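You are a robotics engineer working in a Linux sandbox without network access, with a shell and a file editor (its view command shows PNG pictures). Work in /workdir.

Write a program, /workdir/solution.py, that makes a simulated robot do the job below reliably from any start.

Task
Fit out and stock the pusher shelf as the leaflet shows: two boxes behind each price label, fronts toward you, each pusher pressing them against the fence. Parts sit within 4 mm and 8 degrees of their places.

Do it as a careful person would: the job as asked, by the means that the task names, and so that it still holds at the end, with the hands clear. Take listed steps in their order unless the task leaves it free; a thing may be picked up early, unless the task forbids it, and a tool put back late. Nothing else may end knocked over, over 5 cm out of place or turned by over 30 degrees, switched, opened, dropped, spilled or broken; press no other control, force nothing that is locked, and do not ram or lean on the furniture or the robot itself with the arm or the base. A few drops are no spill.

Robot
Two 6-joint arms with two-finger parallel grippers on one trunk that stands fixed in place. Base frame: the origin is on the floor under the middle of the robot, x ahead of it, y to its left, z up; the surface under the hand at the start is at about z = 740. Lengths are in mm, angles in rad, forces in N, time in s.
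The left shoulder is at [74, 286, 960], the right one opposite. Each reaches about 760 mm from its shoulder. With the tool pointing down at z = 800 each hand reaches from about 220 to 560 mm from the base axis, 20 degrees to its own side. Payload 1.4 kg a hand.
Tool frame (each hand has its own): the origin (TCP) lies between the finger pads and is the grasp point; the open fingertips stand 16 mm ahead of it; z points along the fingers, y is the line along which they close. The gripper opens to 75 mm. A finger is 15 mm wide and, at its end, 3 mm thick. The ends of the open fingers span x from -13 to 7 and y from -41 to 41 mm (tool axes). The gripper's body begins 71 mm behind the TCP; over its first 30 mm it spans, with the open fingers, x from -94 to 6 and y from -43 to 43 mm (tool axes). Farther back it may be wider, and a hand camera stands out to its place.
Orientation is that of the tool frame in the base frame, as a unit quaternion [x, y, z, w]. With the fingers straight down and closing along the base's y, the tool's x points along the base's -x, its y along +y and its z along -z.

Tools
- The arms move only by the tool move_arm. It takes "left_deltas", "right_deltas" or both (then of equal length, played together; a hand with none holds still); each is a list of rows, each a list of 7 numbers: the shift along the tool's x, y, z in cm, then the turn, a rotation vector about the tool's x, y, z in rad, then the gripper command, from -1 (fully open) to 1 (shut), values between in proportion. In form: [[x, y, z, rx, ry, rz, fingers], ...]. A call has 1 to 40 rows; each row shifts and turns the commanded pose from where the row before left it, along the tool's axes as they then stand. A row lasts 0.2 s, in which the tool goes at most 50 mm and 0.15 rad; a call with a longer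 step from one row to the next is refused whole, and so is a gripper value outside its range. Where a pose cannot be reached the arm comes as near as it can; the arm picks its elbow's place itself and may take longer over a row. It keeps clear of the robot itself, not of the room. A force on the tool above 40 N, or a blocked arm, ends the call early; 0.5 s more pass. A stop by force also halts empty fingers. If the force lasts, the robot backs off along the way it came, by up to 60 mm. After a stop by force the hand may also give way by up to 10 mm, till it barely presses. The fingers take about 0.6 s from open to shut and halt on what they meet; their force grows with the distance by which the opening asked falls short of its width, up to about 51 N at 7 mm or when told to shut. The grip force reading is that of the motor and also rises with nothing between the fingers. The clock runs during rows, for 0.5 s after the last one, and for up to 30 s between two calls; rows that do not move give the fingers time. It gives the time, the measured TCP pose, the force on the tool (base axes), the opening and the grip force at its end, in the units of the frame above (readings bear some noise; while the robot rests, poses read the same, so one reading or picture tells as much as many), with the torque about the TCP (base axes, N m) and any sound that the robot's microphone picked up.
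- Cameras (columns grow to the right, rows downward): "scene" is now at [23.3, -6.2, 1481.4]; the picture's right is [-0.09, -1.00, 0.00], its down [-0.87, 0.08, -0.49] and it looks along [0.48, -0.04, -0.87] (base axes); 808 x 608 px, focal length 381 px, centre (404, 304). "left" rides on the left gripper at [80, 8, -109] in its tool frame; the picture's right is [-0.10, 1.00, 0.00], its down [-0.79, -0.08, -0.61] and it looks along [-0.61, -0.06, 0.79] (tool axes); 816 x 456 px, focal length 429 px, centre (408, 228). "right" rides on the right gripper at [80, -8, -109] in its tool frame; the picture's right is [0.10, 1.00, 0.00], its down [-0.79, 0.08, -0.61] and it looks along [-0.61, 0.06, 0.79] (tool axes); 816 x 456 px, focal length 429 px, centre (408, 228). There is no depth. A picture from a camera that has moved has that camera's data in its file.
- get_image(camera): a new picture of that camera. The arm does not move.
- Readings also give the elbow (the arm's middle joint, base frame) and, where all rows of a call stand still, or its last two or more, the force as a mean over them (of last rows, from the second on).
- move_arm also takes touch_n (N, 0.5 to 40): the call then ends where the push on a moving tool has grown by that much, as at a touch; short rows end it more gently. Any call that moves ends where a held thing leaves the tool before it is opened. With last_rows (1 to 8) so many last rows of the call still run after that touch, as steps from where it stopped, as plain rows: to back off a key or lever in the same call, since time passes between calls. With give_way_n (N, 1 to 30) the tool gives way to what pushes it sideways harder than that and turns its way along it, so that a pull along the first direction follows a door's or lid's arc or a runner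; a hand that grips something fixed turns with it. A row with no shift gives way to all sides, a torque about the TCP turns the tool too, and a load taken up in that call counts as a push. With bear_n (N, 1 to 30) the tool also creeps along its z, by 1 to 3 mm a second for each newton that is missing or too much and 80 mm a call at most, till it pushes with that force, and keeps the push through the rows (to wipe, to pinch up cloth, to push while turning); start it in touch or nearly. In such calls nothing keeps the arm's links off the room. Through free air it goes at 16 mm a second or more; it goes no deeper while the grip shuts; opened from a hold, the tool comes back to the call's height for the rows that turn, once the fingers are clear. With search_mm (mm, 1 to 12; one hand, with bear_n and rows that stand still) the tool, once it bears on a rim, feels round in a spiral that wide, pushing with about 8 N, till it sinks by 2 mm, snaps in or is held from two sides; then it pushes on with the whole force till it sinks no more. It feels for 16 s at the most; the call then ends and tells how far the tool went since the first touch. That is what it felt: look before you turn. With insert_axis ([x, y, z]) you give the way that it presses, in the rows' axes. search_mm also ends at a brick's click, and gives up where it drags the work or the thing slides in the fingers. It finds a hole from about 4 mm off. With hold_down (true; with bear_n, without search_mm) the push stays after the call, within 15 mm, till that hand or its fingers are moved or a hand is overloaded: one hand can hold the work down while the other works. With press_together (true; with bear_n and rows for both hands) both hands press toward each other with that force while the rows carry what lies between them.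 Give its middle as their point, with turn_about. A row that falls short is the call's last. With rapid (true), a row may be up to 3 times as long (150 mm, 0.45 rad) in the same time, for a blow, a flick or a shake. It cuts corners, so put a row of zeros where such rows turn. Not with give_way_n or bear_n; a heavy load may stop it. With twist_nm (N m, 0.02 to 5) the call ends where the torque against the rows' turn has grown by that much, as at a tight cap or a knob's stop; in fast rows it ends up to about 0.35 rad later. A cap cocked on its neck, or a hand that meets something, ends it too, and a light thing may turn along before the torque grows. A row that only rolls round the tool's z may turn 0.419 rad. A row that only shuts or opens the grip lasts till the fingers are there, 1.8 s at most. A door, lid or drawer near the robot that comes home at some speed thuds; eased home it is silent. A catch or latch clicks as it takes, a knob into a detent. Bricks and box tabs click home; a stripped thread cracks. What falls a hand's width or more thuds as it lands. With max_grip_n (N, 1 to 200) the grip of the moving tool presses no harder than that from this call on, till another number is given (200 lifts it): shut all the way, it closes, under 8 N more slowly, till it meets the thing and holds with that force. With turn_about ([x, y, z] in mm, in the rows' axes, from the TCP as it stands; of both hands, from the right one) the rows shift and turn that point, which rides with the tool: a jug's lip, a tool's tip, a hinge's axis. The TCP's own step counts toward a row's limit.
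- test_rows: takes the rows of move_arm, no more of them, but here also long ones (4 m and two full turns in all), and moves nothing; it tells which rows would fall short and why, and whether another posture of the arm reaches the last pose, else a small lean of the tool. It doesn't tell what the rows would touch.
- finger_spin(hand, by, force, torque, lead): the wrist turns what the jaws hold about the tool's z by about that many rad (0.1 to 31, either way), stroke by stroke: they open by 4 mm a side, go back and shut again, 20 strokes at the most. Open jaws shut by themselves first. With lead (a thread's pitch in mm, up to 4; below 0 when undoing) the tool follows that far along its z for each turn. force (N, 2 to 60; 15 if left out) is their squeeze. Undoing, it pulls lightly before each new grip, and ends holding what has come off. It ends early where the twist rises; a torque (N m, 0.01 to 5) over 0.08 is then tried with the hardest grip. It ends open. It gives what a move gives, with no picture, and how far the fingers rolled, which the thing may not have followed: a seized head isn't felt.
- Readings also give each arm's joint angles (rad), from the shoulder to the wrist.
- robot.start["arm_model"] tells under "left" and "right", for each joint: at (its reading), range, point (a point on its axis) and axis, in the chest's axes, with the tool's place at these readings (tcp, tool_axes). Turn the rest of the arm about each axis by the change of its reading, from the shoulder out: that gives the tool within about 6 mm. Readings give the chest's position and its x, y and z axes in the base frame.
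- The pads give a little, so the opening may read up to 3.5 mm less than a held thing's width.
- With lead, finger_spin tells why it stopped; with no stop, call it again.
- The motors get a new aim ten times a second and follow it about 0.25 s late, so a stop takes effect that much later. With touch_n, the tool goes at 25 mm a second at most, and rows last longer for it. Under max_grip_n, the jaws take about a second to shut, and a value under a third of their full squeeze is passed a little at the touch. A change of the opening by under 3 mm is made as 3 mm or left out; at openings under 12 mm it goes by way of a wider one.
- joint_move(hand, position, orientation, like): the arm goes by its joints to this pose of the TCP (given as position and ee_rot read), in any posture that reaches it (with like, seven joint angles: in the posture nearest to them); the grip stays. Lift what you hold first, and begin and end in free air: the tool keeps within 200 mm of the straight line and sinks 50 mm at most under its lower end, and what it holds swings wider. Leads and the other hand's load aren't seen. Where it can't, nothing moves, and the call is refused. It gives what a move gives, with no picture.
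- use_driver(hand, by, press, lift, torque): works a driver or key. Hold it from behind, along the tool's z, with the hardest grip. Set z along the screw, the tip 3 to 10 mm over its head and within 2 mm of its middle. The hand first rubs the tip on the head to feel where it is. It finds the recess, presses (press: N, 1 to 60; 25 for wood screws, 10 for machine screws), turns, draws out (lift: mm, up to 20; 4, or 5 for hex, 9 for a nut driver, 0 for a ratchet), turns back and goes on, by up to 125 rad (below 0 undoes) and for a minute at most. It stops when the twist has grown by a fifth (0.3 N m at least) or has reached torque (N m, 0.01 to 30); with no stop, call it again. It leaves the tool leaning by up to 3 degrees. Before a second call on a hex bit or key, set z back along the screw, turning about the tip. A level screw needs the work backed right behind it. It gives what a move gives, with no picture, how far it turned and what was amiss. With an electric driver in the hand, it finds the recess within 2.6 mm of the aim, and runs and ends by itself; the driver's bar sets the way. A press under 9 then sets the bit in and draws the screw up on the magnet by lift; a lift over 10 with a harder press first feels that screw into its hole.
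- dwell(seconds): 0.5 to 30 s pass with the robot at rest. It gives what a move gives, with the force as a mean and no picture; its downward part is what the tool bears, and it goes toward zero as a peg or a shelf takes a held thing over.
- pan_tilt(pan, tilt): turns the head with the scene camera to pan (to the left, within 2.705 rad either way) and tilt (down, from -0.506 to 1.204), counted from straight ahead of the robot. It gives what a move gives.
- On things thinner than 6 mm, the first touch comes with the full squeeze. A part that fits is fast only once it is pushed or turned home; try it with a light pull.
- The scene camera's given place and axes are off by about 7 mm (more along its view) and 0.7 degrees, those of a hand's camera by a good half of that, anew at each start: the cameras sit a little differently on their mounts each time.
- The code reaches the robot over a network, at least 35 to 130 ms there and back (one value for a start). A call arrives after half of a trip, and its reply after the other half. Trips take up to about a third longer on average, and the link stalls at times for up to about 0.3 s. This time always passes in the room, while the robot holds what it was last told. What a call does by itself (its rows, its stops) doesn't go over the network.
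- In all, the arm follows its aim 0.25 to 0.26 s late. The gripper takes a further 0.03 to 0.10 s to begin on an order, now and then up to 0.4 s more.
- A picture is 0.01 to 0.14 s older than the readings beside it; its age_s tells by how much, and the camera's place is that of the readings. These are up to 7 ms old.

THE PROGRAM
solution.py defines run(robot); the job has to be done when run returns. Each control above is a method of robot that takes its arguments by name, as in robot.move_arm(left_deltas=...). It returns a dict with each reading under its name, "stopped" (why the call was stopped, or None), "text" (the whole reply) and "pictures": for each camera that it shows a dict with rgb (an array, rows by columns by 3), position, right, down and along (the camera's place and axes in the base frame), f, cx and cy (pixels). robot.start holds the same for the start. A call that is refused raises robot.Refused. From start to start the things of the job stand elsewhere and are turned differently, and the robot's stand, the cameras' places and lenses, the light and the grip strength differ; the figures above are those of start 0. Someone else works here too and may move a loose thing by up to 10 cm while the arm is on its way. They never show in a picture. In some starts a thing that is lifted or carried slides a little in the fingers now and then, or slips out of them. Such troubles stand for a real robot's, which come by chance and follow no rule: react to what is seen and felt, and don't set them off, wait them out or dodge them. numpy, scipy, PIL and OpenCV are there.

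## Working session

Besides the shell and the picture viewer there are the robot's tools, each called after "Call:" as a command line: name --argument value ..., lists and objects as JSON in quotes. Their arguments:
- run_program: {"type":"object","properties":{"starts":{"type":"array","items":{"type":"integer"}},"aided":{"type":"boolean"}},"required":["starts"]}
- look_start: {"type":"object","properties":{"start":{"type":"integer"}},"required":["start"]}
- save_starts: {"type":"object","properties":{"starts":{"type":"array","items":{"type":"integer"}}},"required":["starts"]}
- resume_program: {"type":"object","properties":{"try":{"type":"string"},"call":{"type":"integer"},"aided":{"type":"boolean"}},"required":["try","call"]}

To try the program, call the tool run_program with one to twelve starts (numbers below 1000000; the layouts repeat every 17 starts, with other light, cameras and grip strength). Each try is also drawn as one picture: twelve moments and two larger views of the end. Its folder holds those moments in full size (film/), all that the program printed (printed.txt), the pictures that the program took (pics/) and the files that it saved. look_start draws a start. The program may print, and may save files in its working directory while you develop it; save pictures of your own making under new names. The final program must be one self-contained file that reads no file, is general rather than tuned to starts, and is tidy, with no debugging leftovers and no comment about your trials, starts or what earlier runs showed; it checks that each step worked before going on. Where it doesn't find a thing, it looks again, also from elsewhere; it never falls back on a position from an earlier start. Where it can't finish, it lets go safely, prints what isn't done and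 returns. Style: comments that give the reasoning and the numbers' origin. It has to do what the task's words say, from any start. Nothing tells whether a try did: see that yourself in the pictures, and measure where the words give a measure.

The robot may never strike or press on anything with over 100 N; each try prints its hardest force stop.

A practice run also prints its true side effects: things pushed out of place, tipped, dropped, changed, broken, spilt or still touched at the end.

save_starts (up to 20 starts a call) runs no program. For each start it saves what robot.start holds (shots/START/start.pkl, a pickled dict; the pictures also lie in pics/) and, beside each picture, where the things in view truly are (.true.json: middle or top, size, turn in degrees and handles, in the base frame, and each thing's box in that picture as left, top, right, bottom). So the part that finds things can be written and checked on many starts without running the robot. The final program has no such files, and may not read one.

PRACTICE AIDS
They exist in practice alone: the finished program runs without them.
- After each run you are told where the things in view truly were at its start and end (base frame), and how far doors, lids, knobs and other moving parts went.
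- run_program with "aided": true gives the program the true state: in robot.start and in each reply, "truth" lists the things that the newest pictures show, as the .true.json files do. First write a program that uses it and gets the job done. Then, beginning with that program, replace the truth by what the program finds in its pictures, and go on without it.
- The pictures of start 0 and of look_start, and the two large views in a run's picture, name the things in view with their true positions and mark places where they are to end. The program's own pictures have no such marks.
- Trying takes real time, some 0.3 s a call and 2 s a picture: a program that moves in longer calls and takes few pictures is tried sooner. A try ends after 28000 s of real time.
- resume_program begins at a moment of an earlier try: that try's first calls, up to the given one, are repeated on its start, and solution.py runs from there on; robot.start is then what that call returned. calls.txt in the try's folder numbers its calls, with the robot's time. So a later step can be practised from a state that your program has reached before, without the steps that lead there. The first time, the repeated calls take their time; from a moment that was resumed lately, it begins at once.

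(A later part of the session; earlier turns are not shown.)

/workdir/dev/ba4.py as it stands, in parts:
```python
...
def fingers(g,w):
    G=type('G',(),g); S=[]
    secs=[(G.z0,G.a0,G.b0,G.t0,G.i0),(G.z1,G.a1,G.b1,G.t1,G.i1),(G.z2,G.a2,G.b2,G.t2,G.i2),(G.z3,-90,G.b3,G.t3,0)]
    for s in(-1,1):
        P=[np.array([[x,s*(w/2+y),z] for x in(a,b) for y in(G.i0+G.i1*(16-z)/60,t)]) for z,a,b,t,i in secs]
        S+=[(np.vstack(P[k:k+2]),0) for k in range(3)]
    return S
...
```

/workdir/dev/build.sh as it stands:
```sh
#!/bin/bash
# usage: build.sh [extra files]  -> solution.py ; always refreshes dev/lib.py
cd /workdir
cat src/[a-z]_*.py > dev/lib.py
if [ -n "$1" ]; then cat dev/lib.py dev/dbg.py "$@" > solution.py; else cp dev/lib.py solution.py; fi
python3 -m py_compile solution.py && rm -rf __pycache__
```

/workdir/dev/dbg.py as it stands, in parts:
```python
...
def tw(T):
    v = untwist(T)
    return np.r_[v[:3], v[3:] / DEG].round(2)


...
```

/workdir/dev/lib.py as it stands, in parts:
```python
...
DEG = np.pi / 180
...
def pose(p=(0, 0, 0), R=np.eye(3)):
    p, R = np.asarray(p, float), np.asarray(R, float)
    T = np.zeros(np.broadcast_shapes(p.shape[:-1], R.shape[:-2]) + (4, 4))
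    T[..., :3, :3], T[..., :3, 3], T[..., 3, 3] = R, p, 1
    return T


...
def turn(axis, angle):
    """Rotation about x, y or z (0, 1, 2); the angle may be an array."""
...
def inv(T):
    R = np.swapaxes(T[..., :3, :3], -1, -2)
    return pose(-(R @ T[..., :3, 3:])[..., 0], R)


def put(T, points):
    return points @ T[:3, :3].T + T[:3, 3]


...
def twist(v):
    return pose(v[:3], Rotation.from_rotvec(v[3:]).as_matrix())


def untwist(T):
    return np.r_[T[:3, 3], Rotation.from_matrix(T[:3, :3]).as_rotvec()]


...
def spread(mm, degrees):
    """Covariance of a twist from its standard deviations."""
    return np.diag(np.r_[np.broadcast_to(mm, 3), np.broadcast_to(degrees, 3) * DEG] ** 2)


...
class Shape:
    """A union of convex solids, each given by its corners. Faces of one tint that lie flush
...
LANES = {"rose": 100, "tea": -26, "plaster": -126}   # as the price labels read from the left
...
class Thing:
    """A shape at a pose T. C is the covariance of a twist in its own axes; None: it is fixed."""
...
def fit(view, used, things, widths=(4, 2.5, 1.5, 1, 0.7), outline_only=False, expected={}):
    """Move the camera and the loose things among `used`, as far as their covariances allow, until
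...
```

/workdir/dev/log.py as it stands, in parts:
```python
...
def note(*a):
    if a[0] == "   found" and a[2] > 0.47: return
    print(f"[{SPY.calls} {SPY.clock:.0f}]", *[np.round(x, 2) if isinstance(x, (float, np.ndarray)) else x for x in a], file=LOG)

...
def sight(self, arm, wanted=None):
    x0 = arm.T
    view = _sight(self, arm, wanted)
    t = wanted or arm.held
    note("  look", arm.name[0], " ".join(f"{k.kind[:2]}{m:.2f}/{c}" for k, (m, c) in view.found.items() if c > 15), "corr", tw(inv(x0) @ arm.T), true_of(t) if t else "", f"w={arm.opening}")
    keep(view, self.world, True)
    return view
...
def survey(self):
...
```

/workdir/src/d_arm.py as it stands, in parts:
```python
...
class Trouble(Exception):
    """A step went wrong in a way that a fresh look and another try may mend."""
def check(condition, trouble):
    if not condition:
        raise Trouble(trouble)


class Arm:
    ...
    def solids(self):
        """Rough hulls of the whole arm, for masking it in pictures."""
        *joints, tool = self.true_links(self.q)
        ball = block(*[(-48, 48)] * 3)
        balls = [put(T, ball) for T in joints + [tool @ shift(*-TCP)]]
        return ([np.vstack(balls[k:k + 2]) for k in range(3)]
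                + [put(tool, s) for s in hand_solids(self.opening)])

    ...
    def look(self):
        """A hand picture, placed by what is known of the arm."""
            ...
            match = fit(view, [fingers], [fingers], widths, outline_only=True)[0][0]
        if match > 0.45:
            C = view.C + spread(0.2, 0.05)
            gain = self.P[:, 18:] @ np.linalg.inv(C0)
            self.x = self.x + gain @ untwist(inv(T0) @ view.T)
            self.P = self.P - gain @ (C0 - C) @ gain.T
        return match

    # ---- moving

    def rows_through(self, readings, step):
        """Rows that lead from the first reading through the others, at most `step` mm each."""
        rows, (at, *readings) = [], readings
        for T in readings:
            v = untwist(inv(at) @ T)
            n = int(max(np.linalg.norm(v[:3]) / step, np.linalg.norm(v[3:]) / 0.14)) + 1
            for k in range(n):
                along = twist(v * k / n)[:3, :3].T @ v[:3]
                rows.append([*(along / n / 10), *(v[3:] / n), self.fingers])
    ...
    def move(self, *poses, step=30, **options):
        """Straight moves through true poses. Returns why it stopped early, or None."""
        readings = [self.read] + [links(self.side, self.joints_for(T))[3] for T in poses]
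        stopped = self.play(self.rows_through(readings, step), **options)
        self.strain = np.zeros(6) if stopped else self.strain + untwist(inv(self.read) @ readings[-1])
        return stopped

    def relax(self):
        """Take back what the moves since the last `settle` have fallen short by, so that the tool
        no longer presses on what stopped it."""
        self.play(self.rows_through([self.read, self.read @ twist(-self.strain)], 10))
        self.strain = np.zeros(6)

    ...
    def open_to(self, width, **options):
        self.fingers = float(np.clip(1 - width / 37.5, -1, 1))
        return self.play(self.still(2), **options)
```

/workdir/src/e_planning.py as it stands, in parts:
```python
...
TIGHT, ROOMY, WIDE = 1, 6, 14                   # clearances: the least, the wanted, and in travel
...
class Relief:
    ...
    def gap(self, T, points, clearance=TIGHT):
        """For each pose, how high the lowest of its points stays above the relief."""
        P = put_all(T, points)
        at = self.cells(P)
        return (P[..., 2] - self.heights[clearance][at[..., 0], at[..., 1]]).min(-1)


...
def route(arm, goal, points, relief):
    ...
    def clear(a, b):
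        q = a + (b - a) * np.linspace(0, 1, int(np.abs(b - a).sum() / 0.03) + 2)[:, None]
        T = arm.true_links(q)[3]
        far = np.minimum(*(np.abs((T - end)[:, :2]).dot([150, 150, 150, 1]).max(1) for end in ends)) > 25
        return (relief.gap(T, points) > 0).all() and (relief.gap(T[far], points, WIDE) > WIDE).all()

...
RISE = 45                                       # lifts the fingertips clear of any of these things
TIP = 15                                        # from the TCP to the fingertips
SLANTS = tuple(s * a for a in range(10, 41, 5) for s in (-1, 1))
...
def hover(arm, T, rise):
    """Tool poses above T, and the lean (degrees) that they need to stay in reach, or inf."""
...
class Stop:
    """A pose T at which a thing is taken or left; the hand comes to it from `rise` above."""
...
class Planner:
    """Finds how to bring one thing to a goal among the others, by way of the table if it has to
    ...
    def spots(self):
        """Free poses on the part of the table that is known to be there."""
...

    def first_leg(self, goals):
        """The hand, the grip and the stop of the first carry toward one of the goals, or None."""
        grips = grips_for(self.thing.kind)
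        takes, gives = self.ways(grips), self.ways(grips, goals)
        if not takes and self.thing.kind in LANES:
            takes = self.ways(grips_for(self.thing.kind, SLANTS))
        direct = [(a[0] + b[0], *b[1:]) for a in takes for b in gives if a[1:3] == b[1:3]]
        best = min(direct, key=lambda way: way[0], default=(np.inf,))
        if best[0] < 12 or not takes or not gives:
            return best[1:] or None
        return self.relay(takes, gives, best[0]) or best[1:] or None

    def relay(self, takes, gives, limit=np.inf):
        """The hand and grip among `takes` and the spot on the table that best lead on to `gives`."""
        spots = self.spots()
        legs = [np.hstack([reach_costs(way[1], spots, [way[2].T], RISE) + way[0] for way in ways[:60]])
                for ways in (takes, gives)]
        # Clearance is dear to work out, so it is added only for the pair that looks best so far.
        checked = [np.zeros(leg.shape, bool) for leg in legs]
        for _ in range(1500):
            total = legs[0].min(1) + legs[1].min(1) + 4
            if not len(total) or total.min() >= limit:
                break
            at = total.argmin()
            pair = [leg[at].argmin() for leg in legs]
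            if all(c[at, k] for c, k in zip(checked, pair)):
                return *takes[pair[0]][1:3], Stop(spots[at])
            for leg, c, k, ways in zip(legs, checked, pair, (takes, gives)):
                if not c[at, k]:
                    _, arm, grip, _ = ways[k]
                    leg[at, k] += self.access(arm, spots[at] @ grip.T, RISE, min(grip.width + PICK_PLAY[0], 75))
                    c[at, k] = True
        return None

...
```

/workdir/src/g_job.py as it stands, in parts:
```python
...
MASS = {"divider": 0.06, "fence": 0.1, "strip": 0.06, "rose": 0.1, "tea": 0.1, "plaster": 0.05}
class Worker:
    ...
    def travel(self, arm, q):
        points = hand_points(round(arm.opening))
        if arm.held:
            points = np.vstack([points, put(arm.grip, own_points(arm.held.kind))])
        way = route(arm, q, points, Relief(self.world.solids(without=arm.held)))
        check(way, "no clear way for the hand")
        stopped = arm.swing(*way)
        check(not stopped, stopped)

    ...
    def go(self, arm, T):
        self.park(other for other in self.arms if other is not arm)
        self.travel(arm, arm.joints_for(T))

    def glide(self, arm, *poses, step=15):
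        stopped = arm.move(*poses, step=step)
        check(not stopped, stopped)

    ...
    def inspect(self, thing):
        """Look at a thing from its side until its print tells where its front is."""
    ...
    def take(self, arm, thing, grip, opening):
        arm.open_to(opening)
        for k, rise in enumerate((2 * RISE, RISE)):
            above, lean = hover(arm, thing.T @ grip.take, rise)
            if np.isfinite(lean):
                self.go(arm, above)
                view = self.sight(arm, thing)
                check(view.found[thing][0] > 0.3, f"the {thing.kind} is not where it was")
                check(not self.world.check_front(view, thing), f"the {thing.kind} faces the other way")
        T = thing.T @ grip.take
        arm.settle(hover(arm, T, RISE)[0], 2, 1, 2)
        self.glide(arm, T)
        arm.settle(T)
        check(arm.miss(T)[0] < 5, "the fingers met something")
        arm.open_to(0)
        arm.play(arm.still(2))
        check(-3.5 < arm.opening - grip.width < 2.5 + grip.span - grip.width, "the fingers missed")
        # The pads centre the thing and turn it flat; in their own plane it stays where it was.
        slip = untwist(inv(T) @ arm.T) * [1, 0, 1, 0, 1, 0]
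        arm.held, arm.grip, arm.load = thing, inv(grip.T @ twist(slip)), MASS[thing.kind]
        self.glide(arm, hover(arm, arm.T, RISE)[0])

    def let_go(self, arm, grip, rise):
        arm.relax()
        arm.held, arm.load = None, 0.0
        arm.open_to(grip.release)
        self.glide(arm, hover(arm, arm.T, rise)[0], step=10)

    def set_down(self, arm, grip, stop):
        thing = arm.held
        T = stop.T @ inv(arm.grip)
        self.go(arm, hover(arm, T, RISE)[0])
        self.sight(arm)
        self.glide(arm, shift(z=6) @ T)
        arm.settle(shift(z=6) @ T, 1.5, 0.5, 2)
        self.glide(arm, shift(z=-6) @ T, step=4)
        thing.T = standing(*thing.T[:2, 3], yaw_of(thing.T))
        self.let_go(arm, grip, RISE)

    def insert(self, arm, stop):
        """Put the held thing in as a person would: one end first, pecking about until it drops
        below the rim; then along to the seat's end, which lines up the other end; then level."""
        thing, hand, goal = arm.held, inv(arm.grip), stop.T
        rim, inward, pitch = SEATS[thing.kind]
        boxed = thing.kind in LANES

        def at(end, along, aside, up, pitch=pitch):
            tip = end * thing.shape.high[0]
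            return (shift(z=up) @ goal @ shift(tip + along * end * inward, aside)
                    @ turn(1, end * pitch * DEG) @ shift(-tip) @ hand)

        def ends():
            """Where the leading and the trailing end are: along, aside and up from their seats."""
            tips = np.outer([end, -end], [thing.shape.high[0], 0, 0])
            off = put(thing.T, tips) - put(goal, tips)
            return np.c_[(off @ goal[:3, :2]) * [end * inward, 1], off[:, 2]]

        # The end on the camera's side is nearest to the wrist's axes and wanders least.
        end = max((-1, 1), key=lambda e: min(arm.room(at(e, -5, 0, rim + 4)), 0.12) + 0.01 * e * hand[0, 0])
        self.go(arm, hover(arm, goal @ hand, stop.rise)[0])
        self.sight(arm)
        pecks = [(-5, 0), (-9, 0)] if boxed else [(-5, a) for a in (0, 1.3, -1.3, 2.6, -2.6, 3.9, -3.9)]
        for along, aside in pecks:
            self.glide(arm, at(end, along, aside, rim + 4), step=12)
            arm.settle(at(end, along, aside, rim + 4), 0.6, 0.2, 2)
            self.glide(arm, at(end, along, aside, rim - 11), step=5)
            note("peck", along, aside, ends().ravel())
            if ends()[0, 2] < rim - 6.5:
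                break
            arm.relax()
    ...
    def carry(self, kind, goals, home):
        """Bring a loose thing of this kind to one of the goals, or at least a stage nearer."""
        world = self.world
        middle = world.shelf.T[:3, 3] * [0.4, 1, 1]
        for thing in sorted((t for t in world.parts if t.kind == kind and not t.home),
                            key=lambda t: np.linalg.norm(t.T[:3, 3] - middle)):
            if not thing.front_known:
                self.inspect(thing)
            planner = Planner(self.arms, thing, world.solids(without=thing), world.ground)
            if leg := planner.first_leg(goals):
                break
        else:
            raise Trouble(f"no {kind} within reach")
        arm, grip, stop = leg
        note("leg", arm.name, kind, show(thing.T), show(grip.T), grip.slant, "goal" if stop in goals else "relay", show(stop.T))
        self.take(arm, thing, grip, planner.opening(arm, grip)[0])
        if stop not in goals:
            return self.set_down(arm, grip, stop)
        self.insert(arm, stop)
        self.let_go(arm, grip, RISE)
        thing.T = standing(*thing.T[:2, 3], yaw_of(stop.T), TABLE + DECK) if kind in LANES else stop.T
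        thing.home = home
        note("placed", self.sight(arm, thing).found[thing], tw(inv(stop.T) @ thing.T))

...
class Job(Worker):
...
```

View /tmp/a.png

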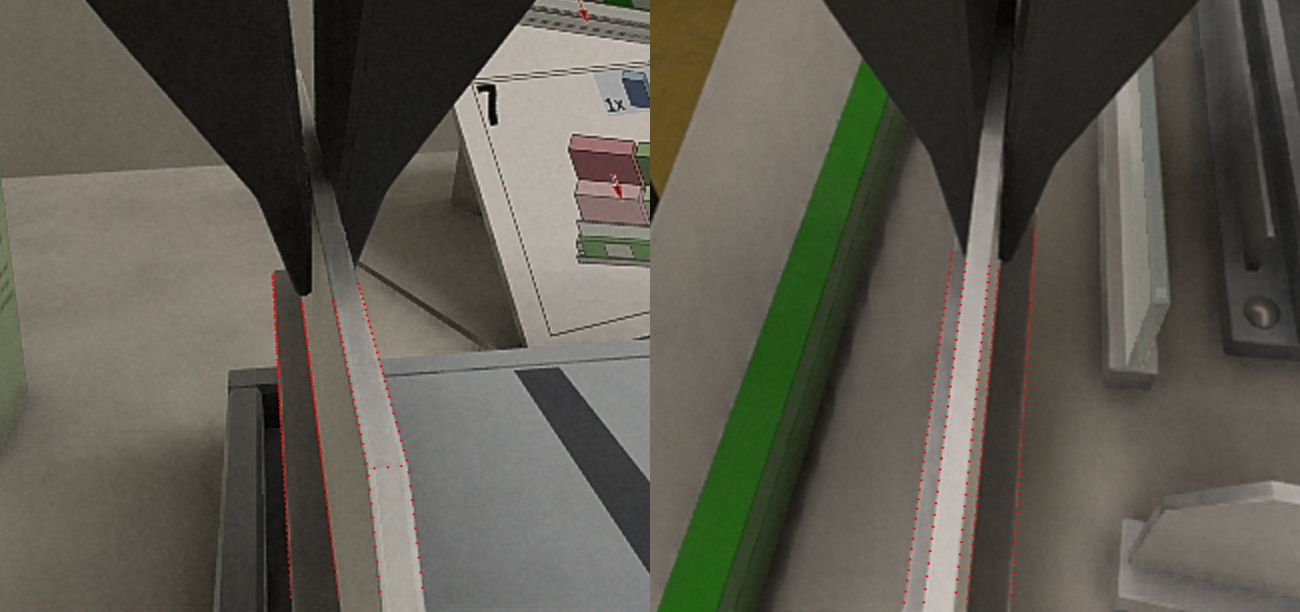

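```bash
cd /workdir; dev/bak.sh before_inhand; python3 - <<'EOF'
import re
p='src/d_arm.py'; s=open(p).read()
s=s.replace('''    # ---- moving

    def rows_through''','''    def seen_slide(self, view):
        """By how much the held thing seems to have moved from its grip, in the tool's axes."""
        shape = Shape([put(self.grip, solid) for solid in self.held.shape.solids])
        down, camera, results = -self.T[2, :3], (view.T, view.C), []
        for sunk, pitch in itertools.product((0, 8, 16), (-8, 0, 8)):
            view.T, view.C = self.camera_seat, spread(0.15, 0.1)
            thing = Thing("held", pose(sunk * down) @ turn(1, pitch * DEG), spread((7, 0.3, 7), (0.3, 6, 0.3)), shape)
            match = fit(view, [thing], [thing], (3, 2, 1.2, 0.7), expected={thing: pose()})[0][0]
            results.append((match - 0.002 * np.abs(untwist(thing.T) / [1, 1, 1, DEG, DEG, DEG]).sum(), thing.T))
        view.T, view.C = camera
        return max(results, key=lambda r: r[0])[1]

    def check_grip(self, view):
        """Follow a slide of the held thing. A thin one is seen almost edge on, which biases the fit
        by up to 2 degrees, so it is compared with the fit made as it was taken."""
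        slide = untwist(self.seen_slide(view) @ inv(self.bias)) * [1, 0, 1, 0, 1, 0]
        note("   slide", slide[[0, 2]], slide[4] / DEG)
        if np.linalg.norm(slide[:3]) > 2.5 or abs(slide[4]) > 1.5 * DEG:
            self.grip = twist(slide) @ self.grip
        self.held.T = self.T @ self.grip

    # ---- moving

    def rows_through''')
open(p,'w').write(s)

p='src/e_planning.py'; s=open(p).read()
s=s.replace('''(relief.gap(T[far], points, WIDE) > WIDE).all()''','''(relief.gap(T[far], points, WIDE) > (30 if arm.held else WIDE)).all()''')
open(p,'w').write(s)

p='src/g_job.py'; s=open(p).read()
s=s.replace('''        if arm.held:
            arm.held.T = arm.T @ arm.grip
        return view
''','''        if arm.held:
            arm.check_grip(view)
        return view
''')
s=s.replace('''        arm.held, arm.grip, arm.load = thing, inv(grip.T @ twist(slip)), MASS[thing.kind]
        self.glide(arm, hover(arm, arm.T, RISE)[0])

    def let_go(self, arm, grip, rise):
        arm.relax()
        arm.held, arm.load = None, 0.0
        arm.open_to(grip.release)
        self.glide(arm, hover(arm, arm.T, rise)[0], step=10)

    def set_down(self, arm, grip, stop):
        thing = arm.held
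        T = stop.T @ inv(arm.grip)
        self.go(arm, hover(arm, T, RISE)[0])
        self.sight(arm)
''','''        arm.held, arm.grip, arm.release, arm.source = thing, inv(grip.T @ twist(slip)), grip.release, thing.T
        arm.bias = pose() if thing.kind in LANES else arm.seen_slide(arm.look())
        note("   bias", tw(arm.bias), "opening", arm.opening)
        arm.load = MASS[thing.kind]
        self.glide(arm, hover(arm, arm.T, RISE)[0])

    def let_go(self, arm):
        arm.relax()
        arm.held, arm.load = None, 0.0
        arm.open_to(arm.release)
        self.glide(arm, hover(arm, arm.T, RISE)[0], step=10)

    def bring(self, arm, stop):
        """Carry the held thing to above a stop, and see there how it sits in the fingers."""
        for _ in range(3):
            grip = arm.grip
            self.go(arm, hover(arm, stop.T @ inv(grip), stop.rise)[0])
            self.sight(arm)
            if arm.grip is grip:
                break

    def set_down(self, arm, stop):
        self.bring(arm, stop)
        thing, T = arm.held, stop.T @ inv(arm.grip)
''')
s=s.replace('''        self.let_go(arm, grip, RISE)

    def insert''','''        self.let_go(arm)

    def insert''')
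s=s.replace('''        thing, hand, goal = arm.held, inv(arm.grip), stop.T
''','''        self.bring(arm, stop)
        thing, hand, goal = arm.held, inv(arm.grip), stop.T
''')
s=s.replace('''        self.go(arm, hover(arm, goal @ hand, stop.rise)[0])
        self.sight(arm)
''','')
s=s.replace('''            return self.set_down(arm, grip, stop)
        self.insert(arm, stop)
        self.let_go(arm, grip, RISE)''','''            return self.set_down(arm, stop)
        self.insert(arm, stop)
        self.let_go(arm)''')
s=s.replace('''            if arm.held:
                raise Trouble("holding")
''','''            if arm.held and arm.opening < arm.gripped - 1.2:
                note("DROPPED", arm.opening)
                arm.held, arm.load = None, 0.0
                self.sight(arm)
                self.survey()
                raise Trouble("dropped")
            if arm.held:
                arm.relax()
                arm.move(hover(arm, arm.T, RISE)[0])
                self.set_down(arm, Stop(arm.source))
''')
s=s.replace('''        arm.load = MASS[thing.kind]
''','''        arm.load, arm.gripped = MASS[thing.kind], arm.opening
''')
# choose the cheapest plan among the candidates
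s=s.replace('''        world = self.world
        middle = world.shelf.T[:3, 3] * [0.4, 1, 1]
        for thing in sorted((t for t in world.parts if t.kind == kind and not t.home),
                            key=lambda t: np.linalg.norm(t.T[:3, 3] - middle)):
            if not thing.front_known:
                self.inspect(thing)
            planner = Planner(self.arms, thing, world.solids(without=thing), world.ground)
            if leg := planner.first_leg(goals):
                break
        else:
            raise Trouble(f"no {kind} within reach")
        arm, grip, stop = leg
''','''        world, plans = self.world, []
        for thing in [t for t in world.parts if t.kind == kind and not t.home]:
            if not thing.front_known:
                self.inspect(thing)
            planner = Planner(self.arms, thing, world.solids(without=thing), world.ground)
            if leg := planner.first_leg(goals, min([plan[0] for plan in plans], default=np.inf)):
                plans.append((*leg, planner))
        check(plans, f"no {kind} within reach")
        _, arm, grip, stop, planner = min(plans, key=lambda plan: plan[0])
        thing = planner.thing
''')
open(p,'w').write(s)

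p='src/e_planning.py'; s=open(p).read()
s=s.replace('''    def first_leg(self, goals):
        """The hand, the grip and the stop of the first carry toward one of the goals, or None."""''','''    def first_leg(self, goals, limit):
        """The cost of getting to one of the goals, and the hand, grip and stop of the first carry
        toward it, or None. No way by the table is sought that would cost more than the limit."""''')
s=s.replace('''        best = min(direct, key=lambda way: way[0], default=(np.inf,))
        if best[0] < 12 or not takes or not gives:
            return best[1:] or None
        return self.relay(takes, gives, best[0]) or best[1:] or None

    def relay(self, takes, gives, limit=np.inf):
        """The hand and grip among `takes` and the spot on the table that best lead on to `gives`."""''','''        best = min(direct, key=lambda way: way[0], default=None)
        limit = min(limit, best[0]) if best else limit
        if takes and gives and limit > takes[0][0] + gives[0][0] + RELAY_COST:
            return self.relay(takes, gives, limit) or best
        return best

    def relay(self, takes, gives, limit):
        """The cost, hand and grip among `takes`, and the spot on the table, that best lead on to `gives`."""''')
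s=s.replace("legs[0].min(1) + legs[1].min(1) + 4","legs[0].min(1) + legs[1].min(1) + RELAY_COST")
s=s.replace("return *takes[pair[0]][1:3], Stop(spots[at])","return total[at], *takes[pair[0]][1:3], Stop(spots[at])")
s=s.replace("TIP = 15  ","RELAY_COST = 6                                  # of setting a thing down on the way, as against awkward grips\nTIP = 15  ")
open(p,'w').write(s)
EOF
cat >> dev/log.py <<'EOF'

_work_note = note
def dump(job, name):
    w = job.world
    d = dict(arms=[{k: v for k, v in a.__dict__.items() if k not in ("robot", "held")} for a in job.arms],
             shelf=w.shelf.T, leaflet=w.leaflet.T, pushers={k: p.T for k, p in w.pushers.items()}, ground=w.ground,
             parts=[(t.kind, t.T, t.home, t.front_known) for t in w.parts], frame=SPY.frame)
    pickle.dump(d, open(name, "wb"))
_survey2 = Job.survey
def survey2(self):
    view = _survey2(self)
    dump(self, f"s{SPY.calls:04d}.pkl")
    return view
Job.survey = survey2
EOF
dev/build.sh dev/log.py
```

```text
(no output)
```

Call:
run_program --starts '[17,18,19,21,25,30]' --aided true

```text
start 17: the program ran to its end; ended at 858 s after 605 calls; force stops 0; side effects: pt plasters broken; picture: runs/017_start17/film.png
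truly, at the start (base frame, mm): shelf divider middle [461.0, -290.0, 773.0], turned -95.0 degrees; shelf divider middle [360.0, -353.0, 773.0], turned -80.0 degrees; shelf divider middle [430.0, -412.0, 773.0], turned -87.0 degrees; shelf divider middle [427.0, -508.0, 773.0], turned -80.0 degrees; front fence middle [381.0, -72.0, 763.0], turned -89.0 degrees; rose soap box middle [302.0, 168.0, 781.0], turned -88.0 degrees; rose soap box middle [491.0, 240.0, 781.0], turned -101.0 degrees; tea soap box middle [377.0, 250.0, 781.0], turned -82.0 degrees; tea soap box middle [641.0, 254.0, 781.0], turned 92.0 degrees; plaster box middle [431.0, 363.0, 785.0], turned -84.0 degrees; plaster box middle [555.0, 397.0, 785.0], turned -116.0 degrees; price strip middle [314.0, -143.0, 755.0], turned -95.0 degrees; left pusher middle [456.0, 50.0, 788.0], slid to -0.0 (shut 0.0, open 135.0); right pusher middle [456.0, -176.0, 788.0], slid to -0.0 (shut 0.0, open 135.0); middle pusher middle [456.0, -76.0, 788.0], slid to -0.0 (shut 0.0, open 135.0)
truly, at the end (base frame, mm): shelf divider middle [530.0, -13.0, 783.0], turned -90.0 degrees; shelf divider middle [530.0, -213.0, 783.0], turned -90.0 degrees; shelf divider middle [530.0, -139.0, 783.0], turned -90.0 degrees; shelf divider middle [530.0, 113.0, 783.0], turned -90.0 degrees; front fence middle [437.0, -50.0, 773.0], turned -90.0 degrees; rose soap box middle [302.0, 168.0, 781.0], turned -88.0 degrees; rose soap box middle [491.0, 240.0, 781.0], turned -101.0 degrees; tea soap box middle [377.0, 250.0, 781.0], turned -82.0 degrees; tea soap box middle [641.0, 254.0, 781.0], turned 92.0 degrees; plaster box middle [423.0, 361.0, 785.0], turned -82.0 degrees; plaster box middle [555.0, 397.0, 785.0], turned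 -116.0 degrees; price strip middle [415.0, -50.0, 765.0], turned -90.0 degrees
truly, parts that move: left pusher slides from 0 (shut) to 135 (open) mm: -0 at the start, -0 to 135 on the way, 134.5 at the end; right pusher slides from 0 (shut) to 135 (open) mm: -0 at the start, -0 to 135 on the way, 134.5 at the end; middle pusher slides from 0 (shut) to 135 (open) mm: -0 at the start, -0 to 135 on the way, 134.6 at the end
divider 1: the divider did not find its way in
divider 2: the divider did not find its way in
divider 3: the divider did not find its way in
divider 4: the divider did not find its way in
front plaster box: the fingers missed
front plaster box: the fingers missed
front plaster box: the plaster faces the other way
front plaster box: the plaster faces the other way
front plaster box: the plaster faces the other way
front plaster box: the plaster faces the other way
Stopped (too many tries at: front plaster box). Not done: front plaster box, front rose box, front tea box, back plaster box, back rose box, back tea box, release the rose pusher, release the tea pusher, release the plaster pusher.
real 574 cpu 178 calls 605

start 18: the program ran to its end; ended at 917 s after 602 calls; force stops 0; side effects: pt plasters broken; pt plasters broken; picture: runs/017_start18/film.png
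truly, at the start (base frame, mm): shelf divider middle [525.0, -135.0, 773.0], turned -105.0 degrees; shelf divider middle [586.0, -219.0, 773.0], turned -88.0 degrees; shelf divider middle [408.0, -242.0, 773.0], turned -68.0 degrees; shelf divider middle [585.0, -344.0, 773.0], turned -90.0 degrees; front fence middle [392.0, 151.0, 763.0], turned -87.0 degrees; rose soap box middle [369.0, 401.0, 781.0], turned -62.0 degrees; rose soap box middle [562.0, 401.0, 781.0], turned -89.0 degrees; tea soap box middle [470.0, 364.0, 781.0], turned -80.0 degrees; tea soap box middle [662.0, 416.0, 781.0], turned -60.0 degrees; plaster box middle [446.0, 546.0, 785.0], turned -114.0 degrees; plaster box middle [567.0, 565.0, 785.0], turned -87.0 degrees; price strip middle [334.0, 14.0, 755.0], turned 87.0 degrees; right pusher middle [506.0, -26.0, 788.0], slid to -0.0 (shut 0.0, open 135.0); middle pusher middle [506.0, 74.0, 788.0], slid to -0.0 (shut 0.0, open 135.0); left pusher middle [506.0, 200.0, 788.0], slid to -0.0 (shut 0.0, open 135.0)
truly, at the end (base frame, mm): shelf divider middle [580.0, 263.0, 783.0], turned -90.0 degrees; shelf divider middle [580.0, -63.0, 783.0], turned -90.0 degrees; shelf divider middle [580.0, 137.0, 783.0], turned 90.0 degrees; shelf divider middle [580.0, 11.0, 783.0], turned -90.0 degrees; front fence middle [487.0, 100.0, 773.0], turned -90.0 degrees; rose soap box middle [369.0, 401.0, 781.0], turned -62.0 degrees; rose soap box middle [562.0, 401.0, 781.0], turned -89.0 degrees; tea soap box middle [470.0, 364.0, 781.0], turned -80.0 degrees; tea soap box middle [662.0, 416.0, 781.0], turned -60.0 degrees; plaster box middle [447.0, 547.0, 785.0], turned -114.0 degrees; plaster box middle [563.0, 563.0, 785.0], turned -87.0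 degrees; price strip middle [465.0, 99.0, 765.0], turned -90.0 degrees
truly, parts that move: right pusher slides from 0 (shut) to 135 (open) mm: -0 at the start, -0 to 135 on the way, 134.5 at the end; middle pusher slides from 0 (shut) to 135 (open) mm: -0 at the start, -0 to 135 on the way, 134.5 at the end; left pusher slides from 0 (shut) to 135 (open) mm: -0 at the start, -0 to 134.9 on the way, 134.5 at the end
divider 1: the divider did not find its way in
divider 3: the divider did not find its way in
divider 3: the divider did not find its way in
fence: no clear way for the hand
front plaster box: the fingers missed
front plaster box: the fingers missed
front plaster box: the fingers missed
front plaster box: the fingers missed
front plaster box: the plaster is not where it was
front plaster box: no plaster within reach
Stopped (too many tries at: front plaster box). Not done: front plaster box, front rose box, front tea box, back plaster box, back rose box, back tea box, release the rose pusher, release the tea pusher, release the plaster pusher.
real 591 cpu 191 calls 602

start 19: the program ran to its end; ended at 628 s after 414 calls; force stops 0; side effects: pt plasters broken; pt plasters broken; picture: runs/017_start19/film.png
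truly, at the start (base frame, mm): shelf divider middle [433.0, -164.0, 773.0], turned -87.0 degrees; shelf divider middle [300.0, -256.0, 773.0], turned -102.0 degrees; shelf divider middle [502.0, -287.0, 773.0], turned -92.0 degrees; shelf divider middle [508.0, -402.0, 773.0], turned -114.0 degrees; front fence middle [296.0, 124.0, 763.0], turned -87.0 degrees; rose soap box middle [269.0, 379.0, 781.0], turned -89.0 degrees; rose soap box middle [441.0, 330.0, 781.0], turned -83.0 degrees; tea soap box middle [359.0, 316.0, 781.0], turned -88.0 degrees; tea soap box middle [553.0, 352.0, 781.0], turned -92.0 degrees; plaster box middle [362.0, 482.0, 785.0], turned -91.0 degrees; plaster box middle [485.0, 474.0, 785.0], turned -94.0 degrees; price strip middle [235.0, -26.0, 755.0], turned -89.0 degrees; right pusher middle [406.0, -76.0, 788.0], slid to -0.0 (shut 0.0, open 135.0); middle pusher middle [406.0, 24.0, 788.0], slid to -0.0 (shut 0.0, open 135.0); left pusher middle [406.0, 150.0, 788.0], slid to -0.0 (shut 0.0, open 135.0)
truly, at the end (base frame, mm): shelf divider middle [480.0, 213.0, 783.0], turned -90.0 degrees; shelf divider middle [479.0, -113.0, 783.0], turned -90.0 degrees; shelf divider middle [480.0, -39.0, 783.0], turned -90.0 degrees; shelf divider middle [480.0, 87.0, 783.0], turned -90.0 degrees; front fence middle [387.0, 50.0, 773.0], turned -90.0 degrees; rose soap box middle [269.0, 379.0, 781.0], turned -89.0 degrees; rose soap box middle [441.0, 330.0, 781.0], turned -83.0 degrees; tea soap box middle [359.0, 316.0, 781.0], turned -88.0 degrees; tea soap box middle [553.0, 352.0, 781.0], turned -92.0 degrees; plaster box middle [363.0, 482.0, 785.0], turned -91.0 degrees; plaster box middle [492.0, 474.0, 785.0], turned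 -95.0 degrees; price strip middle [365.0, 50.0, 765.0], turned -90.0 degrees
truly, parts that move: right pusher slides from 0 (shut) to 135 (open) mm: -0 at the start, -0 to 134.9 on the way, 134.6 at the end; middle pusher slides from 0 (shut) to 135 (open) mm: -0 at the start, -0 to 135 on the way, 134.6 at the end; left pusher slides from 0 (shut) to 135 (open) mm: -0 at the start, -0 to 135 on the way, 134.5 at the end
divider 2: the divider did not find its way in
front plaster box: the fingers missed
front plaster box: the fingers missed
front plaster box: the fingers missed
front plaster box: the fingers missed
front plaster box: the plaster is not where it was
front plaster box: the plaster faces the other way
Stopped (too many tries at: front plaster box). Not done: front plaster box, front rose box, front tea box, back plaster box, back rose box, back tea box, release the rose pusher, release the tea pusher, release the plaster pusher.
real 450 cpu 143 calls 414

start 21: the program ran to its end; ended at 807 s after 535 calls; force stops 0; side effects: pt plasters broken; pt plasters broken; picture: runs/017_start21/film.png
truly, at the start (base frame, mm): shelf divider middle [497.0, -237.0, 773.0], turned -86.0 degrees; shelf divider middle [379.0, -295.0, 773.0], turned -85.0 degrees; shelf divider middle [375.0, -359.0, 773.0], turned -76.0 degrees; shelf divider middle [570.0, -402.0, 773.0], turned -102.0 degrees; front fence middle [356.0, -29.0, 763.0], turned -86.0 degrees; rose soap box middle [310.0, 300.0, 781.0], turned -89.0 degrees; rose soap box middle [507.0, 259.0, 781.0], turned -97.0 degrees; tea soap box middle [429.0, 261.0, 781.0], turned -77.0 degrees; tea soap box middle [601.0, 355.0, 781.0], turned -77.0 degrees; plaster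 box middle [436.0, 406.0, 785.0], turned -96.0 degrees; plaster box middle [518.0, 384.0, 785.0], turned -62.0 degrees; price strip middle [288.0, 6.0, 755.0], turned -94.0 degrees; right pusher middle [456.0, -126.0, 788.0], slid to -0.0 (shut 0.0, open 135.0); middle pusher middle [456.0, -26.0, 788.0], slid to -0.0 (shut 0.0, open 135.0); left pusher middle [456.0, 100.0, 788.0], slid to -0.0 (shut 0.0, open 135.0)
truly, at the end (base frame, mm): shelf divider middle [530.0, 37.0, 783.0], turned -90.0 degrees; shelf divider middle [530.0, -89.0, 783.0], turned -90.0 degrees; shelf divider middle [530.0, 163.0, 783.0], turned 90.0 degrees; shelf divider middle [530.0, -163.0, 783.0], turned -90.0 degrees; front fence middle [437.0, 0.0, 773.0], turned -90.0 degrees; rose soap box middle [310.0, 300.0, 781.0], turned -89.0 degrees; rose soap box middle [507.0, 259.0, 781.0], turned -97.0 degrees; tea soap box middle [429.0, 261.0, 781.0], turned -77.0 degrees; tea soap box middle [601.0, 355.0, 781.0], turned -77.0 degrees; plaster box middle [437.0, 406.0, 785.0], turned -96.0 degrees; plaster box middle [531.0, 390.0, 785.0], turned -65.0 degrees; price strip middle [415.0, 0.0, 765.0], turned -90.0 degrees
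truly, parts that move: right pusher slides from 0 (shut) to 135 (open) mm: -0 at the start, -0 to 135 on the way, 134.5 at the end; middle pusher slides from 0 (shut) to 135 (open) mm: -0 at the start, -0 to 135 on the way, 134.6 at the end; left pusher slides from 0 (shut) to 135 (open) mm: -0 at the start, -0 to 135 on the way, 134.6 at the end
divider 3: the divider did not find its way in
divider 3: the divider did not find its way in
front plaster box: the fingers missed
front plaster box: the fingers missed
front plaster box: the fingers missed
front plaster box: the fingers missed
front plaster box: the fingers missed
front plaster box: the fingers missed
Stopped (too many tries at: front plaster box). Not done: front plaster box, front rose box, front tea box, back plaster box, back rose box, back tea box, release the rose pusher, release the tea pusher, release the plaster pusher.
real 545 cpu 170 calls 535

start 25: the program ran to its end; ended at 363 s after 235 calls; force stops 0; side effects: none; picture: runs/017_start25/film.png
truly, at the start (base frame, mm): shelf divider middle [410.0, -288.0, 773.0], turned -76.0 degrees; shelf divider middle [415.0, -355.0, 773.0], turned -83.0 degrees; shelf divider middle [385.0, -421.0, 773.0], turned -95.0 degrees; shelf divider middle [524.0, -506.0, 773.0], turned -95.0 degrees; front fence middle [311.0, -70.0, 763.0], turned -95.0 degrees; rose soap box middle [269.0, 175.0, 781.0], turned 18.0 degrees; rose soap box middle [439.0, 220.0, 781.0], turned -82.0 degrees; tea soap box middle [370.0, 235.0, 781.0], turned -88.0 degrees; tea soap box middle [552.0, 225.0, 781.0], turned 29.0 degrees; plaster box middle [297.0, 292.0, 785.0], turned -67.0 degrees; plaster box middle [531.0, 331.0, 785.0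], turned 66.0 degrees; price strip middle [263.0, -75.0, 755.0], turned -92.0 degrees; left pusher middle [406.0, 50.0, 788.0], slid to -0.0 (shut 0.0, open 135.0); middle pusher middle [406.0, -76.0, 788.0], slid to -0.0 (shut 0.0, open 135.0); right pusher middle [406.0, -176.0, 788.0], slid to -0.0 (shut 0.0, open 135.0)
truly, at the end (base frame, mm): shelf divider middle [479.0, -213.0, 783.0], turned -90.0 degrees; shelf divider middle [480.0, -13.0, 783.0], turned -90.0 degrees; shelf divider middle [479.0, -139.0, 783.0], turned -90.0 degrees; shelf divider middle [480.0, 113.0, 783.0], turned -90.0 degrees; front fence middle [387.0, -50.0, 773.0], turned -90.0 degrees; rose soap box middle [269.0, 175.0, 781.0], turned 18.0 degrees; rose soap box middle [439.0, 220.0, 781.0], turned -82.0 degrees; tea soap box middle [370.0, 235.0, 781.0], turned -88.0 degrees; plaster box middle [297.0, 292.0, 785.0], turned -67.0 degrees; plaster box middle [531.0, 331.0, 785.0], turned 66.0 degrees; price strip middle [263.0, -75.0, 755.0], turned -92.0 degrees; left pusher middle [406.0, 50.0, 788.0], slid to -0.0 (shut 0.0, open 135.0); middle pusher middle [406.0, -76.0, 788.0], slid to -0.0 (shut 0.0, open 135.0); right pusher middle [406.0, -176.0, 788.0], slid to -0.0 (shut 0.0, open 135.0); leaflet middle [789.0, -112.0, 873.0], turned -103.0 degrees
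truly, parts that move: left pusher slides from 0 (shut) to 135 (open) mm: -0 at the start, -0 to 0.5 on the way, -0 at the end; middle pusher slides from 0 (shut) to 135 (open) mm: -0 at the start, -0 to -0 on the way, -0 at the end; right pusher slides from 0 (shut) to 135 (open) mm: -0 at the start, -0 to -0 on the way, -0 at the end
fence: the fence did not go all the way down
Stopped (no clear way for the hand). Not done: price strip, lock the rose pusher, lock the tea pusher, lock the plaster pusher, front plaster box, front rose box, front tea box, back plaster box, back rose box, back tea box, release the rose pusher, release the tea pusher, release the plaster pusher.
real 283 cpu 82 calls 235

start 30: the program ran to its end; ended at 569 s after 409 calls; force stops 0; side effects: none; picture: runs/017_start30/film.png
truly, at the start (base frame, mm): shelf divider middle [423.0, -276.0, 773.0], turned -84.0 degrees; shelf divider middle [413.0, -325.0, 773.0], turned -92.0 degrees; shelf divider middle [421.0, -410.0, 773.0], turned -105.0 degrees; shelf divider middle [252.0, -491.0, 773.0], turned -92.0 degrees; front fence middle [265.0, -46.0, 763.0], turned -88.0 degrees; rose soap box middle [252.0, 217.0, 781.0], turned -92.0 degrees; rose soap box middle [384.0, 210.0, 781.0], turned -91.0 degrees; tea soap box middle [323.0, 230.0, 781.0], turned -92.0 degrees; tea soap box middle [498.0, 257.0, 781.0], turned 2.0 degrees; plaster box middle [210.0, 339.0, 785.0], turned -85.0 degrees; plaster box middle [282.0, 387.0, 785.0], turned -115.0 degrees; price strip middle [222.0, -129.0, 755.0], turned -88.0 degrees; left pusher middle [356.0, 50.0, 788.0], slid to -0.0 (shut 0.0, open 135.0); right pusher middle [356.0, -176.0, 788.0], slid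 to -0.0 (shut 0.0, open 135.0); middle pusher middle [356.0, -76.0, 788.0], slid to -0.0 (shut 0.0, open 135.0); leaflet middle [688.0, -49.0, 873.0], turned -93.0 degrees
truly, at the end (base frame, mm): shelf divider middle [430.0, -213.0, 783.0], turned -90.0 degrees; shelf divider middle [430.0, -13.0, 783.0], turned -90.0 degrees; shelf divider middle [430.0, 113.0, 783.0], turned -90.0 degrees; shelf divider middle [429.0, -139.0, 783.0], turned -90.0 degrees; front fence middle [278.0, -62.0, 763.0], turned -85.0 degrees; rose soap box middle [252.0, 217.0, 781.0], turned -92.0 degrees; rose soap box middle [384.0, 210.0, 781.0], turned -91.0 degrees; tea soap box middle [323.0, 230.0, 781.0], turned -92.0 degrees; tea soap box middle [498.0, 257.0, 781.0], turned 2.0 degrees; plaster box middle [210.0, 339.0, 785.0], turned -85.0 degrees; plaster box middle [282.0, 387.0, 785.0], turned -115.0 degrees; price strip middle [222.0, -129.0, 755.0], turned -88.0 degrees; right pusher middle [356.0, -176.0, 788.0], slid to -0.0 (shut 0.0, open 135.0)
truly, parts that move: left pusher slides from 0 (shut) to 135 (open) mm: -0 at the start, -0 to -0 on the way, -0 at the end; right pusher slides from 0 (shut) to 135 (open) mm: -0 at the start, -0 to -0 on the way, -0 at the end; middle pusher slides from 0 (shut) to 135 (open) mm: -0 at the start, -0 to -0 on the way, -0 at the end
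fence: no clear way for the hand
fence: the fence did not go all the way down
fence: no clear way for the hand
fence: the fence did not find its way in
fence: no clear way for the hand
fence: no clear way for the hand
Stopped (too many tries at: fence). Not done: fence, price strip, lock the rose pusher, lock the tea pusher, lock the plaster pusher, front plaster box, front rose box, front tea box, back plaster box, back rose box, back tea box, release the rose pusher, release the tea pusher, release the plaster pusher.
real 423 cpu 118 calls 409
```

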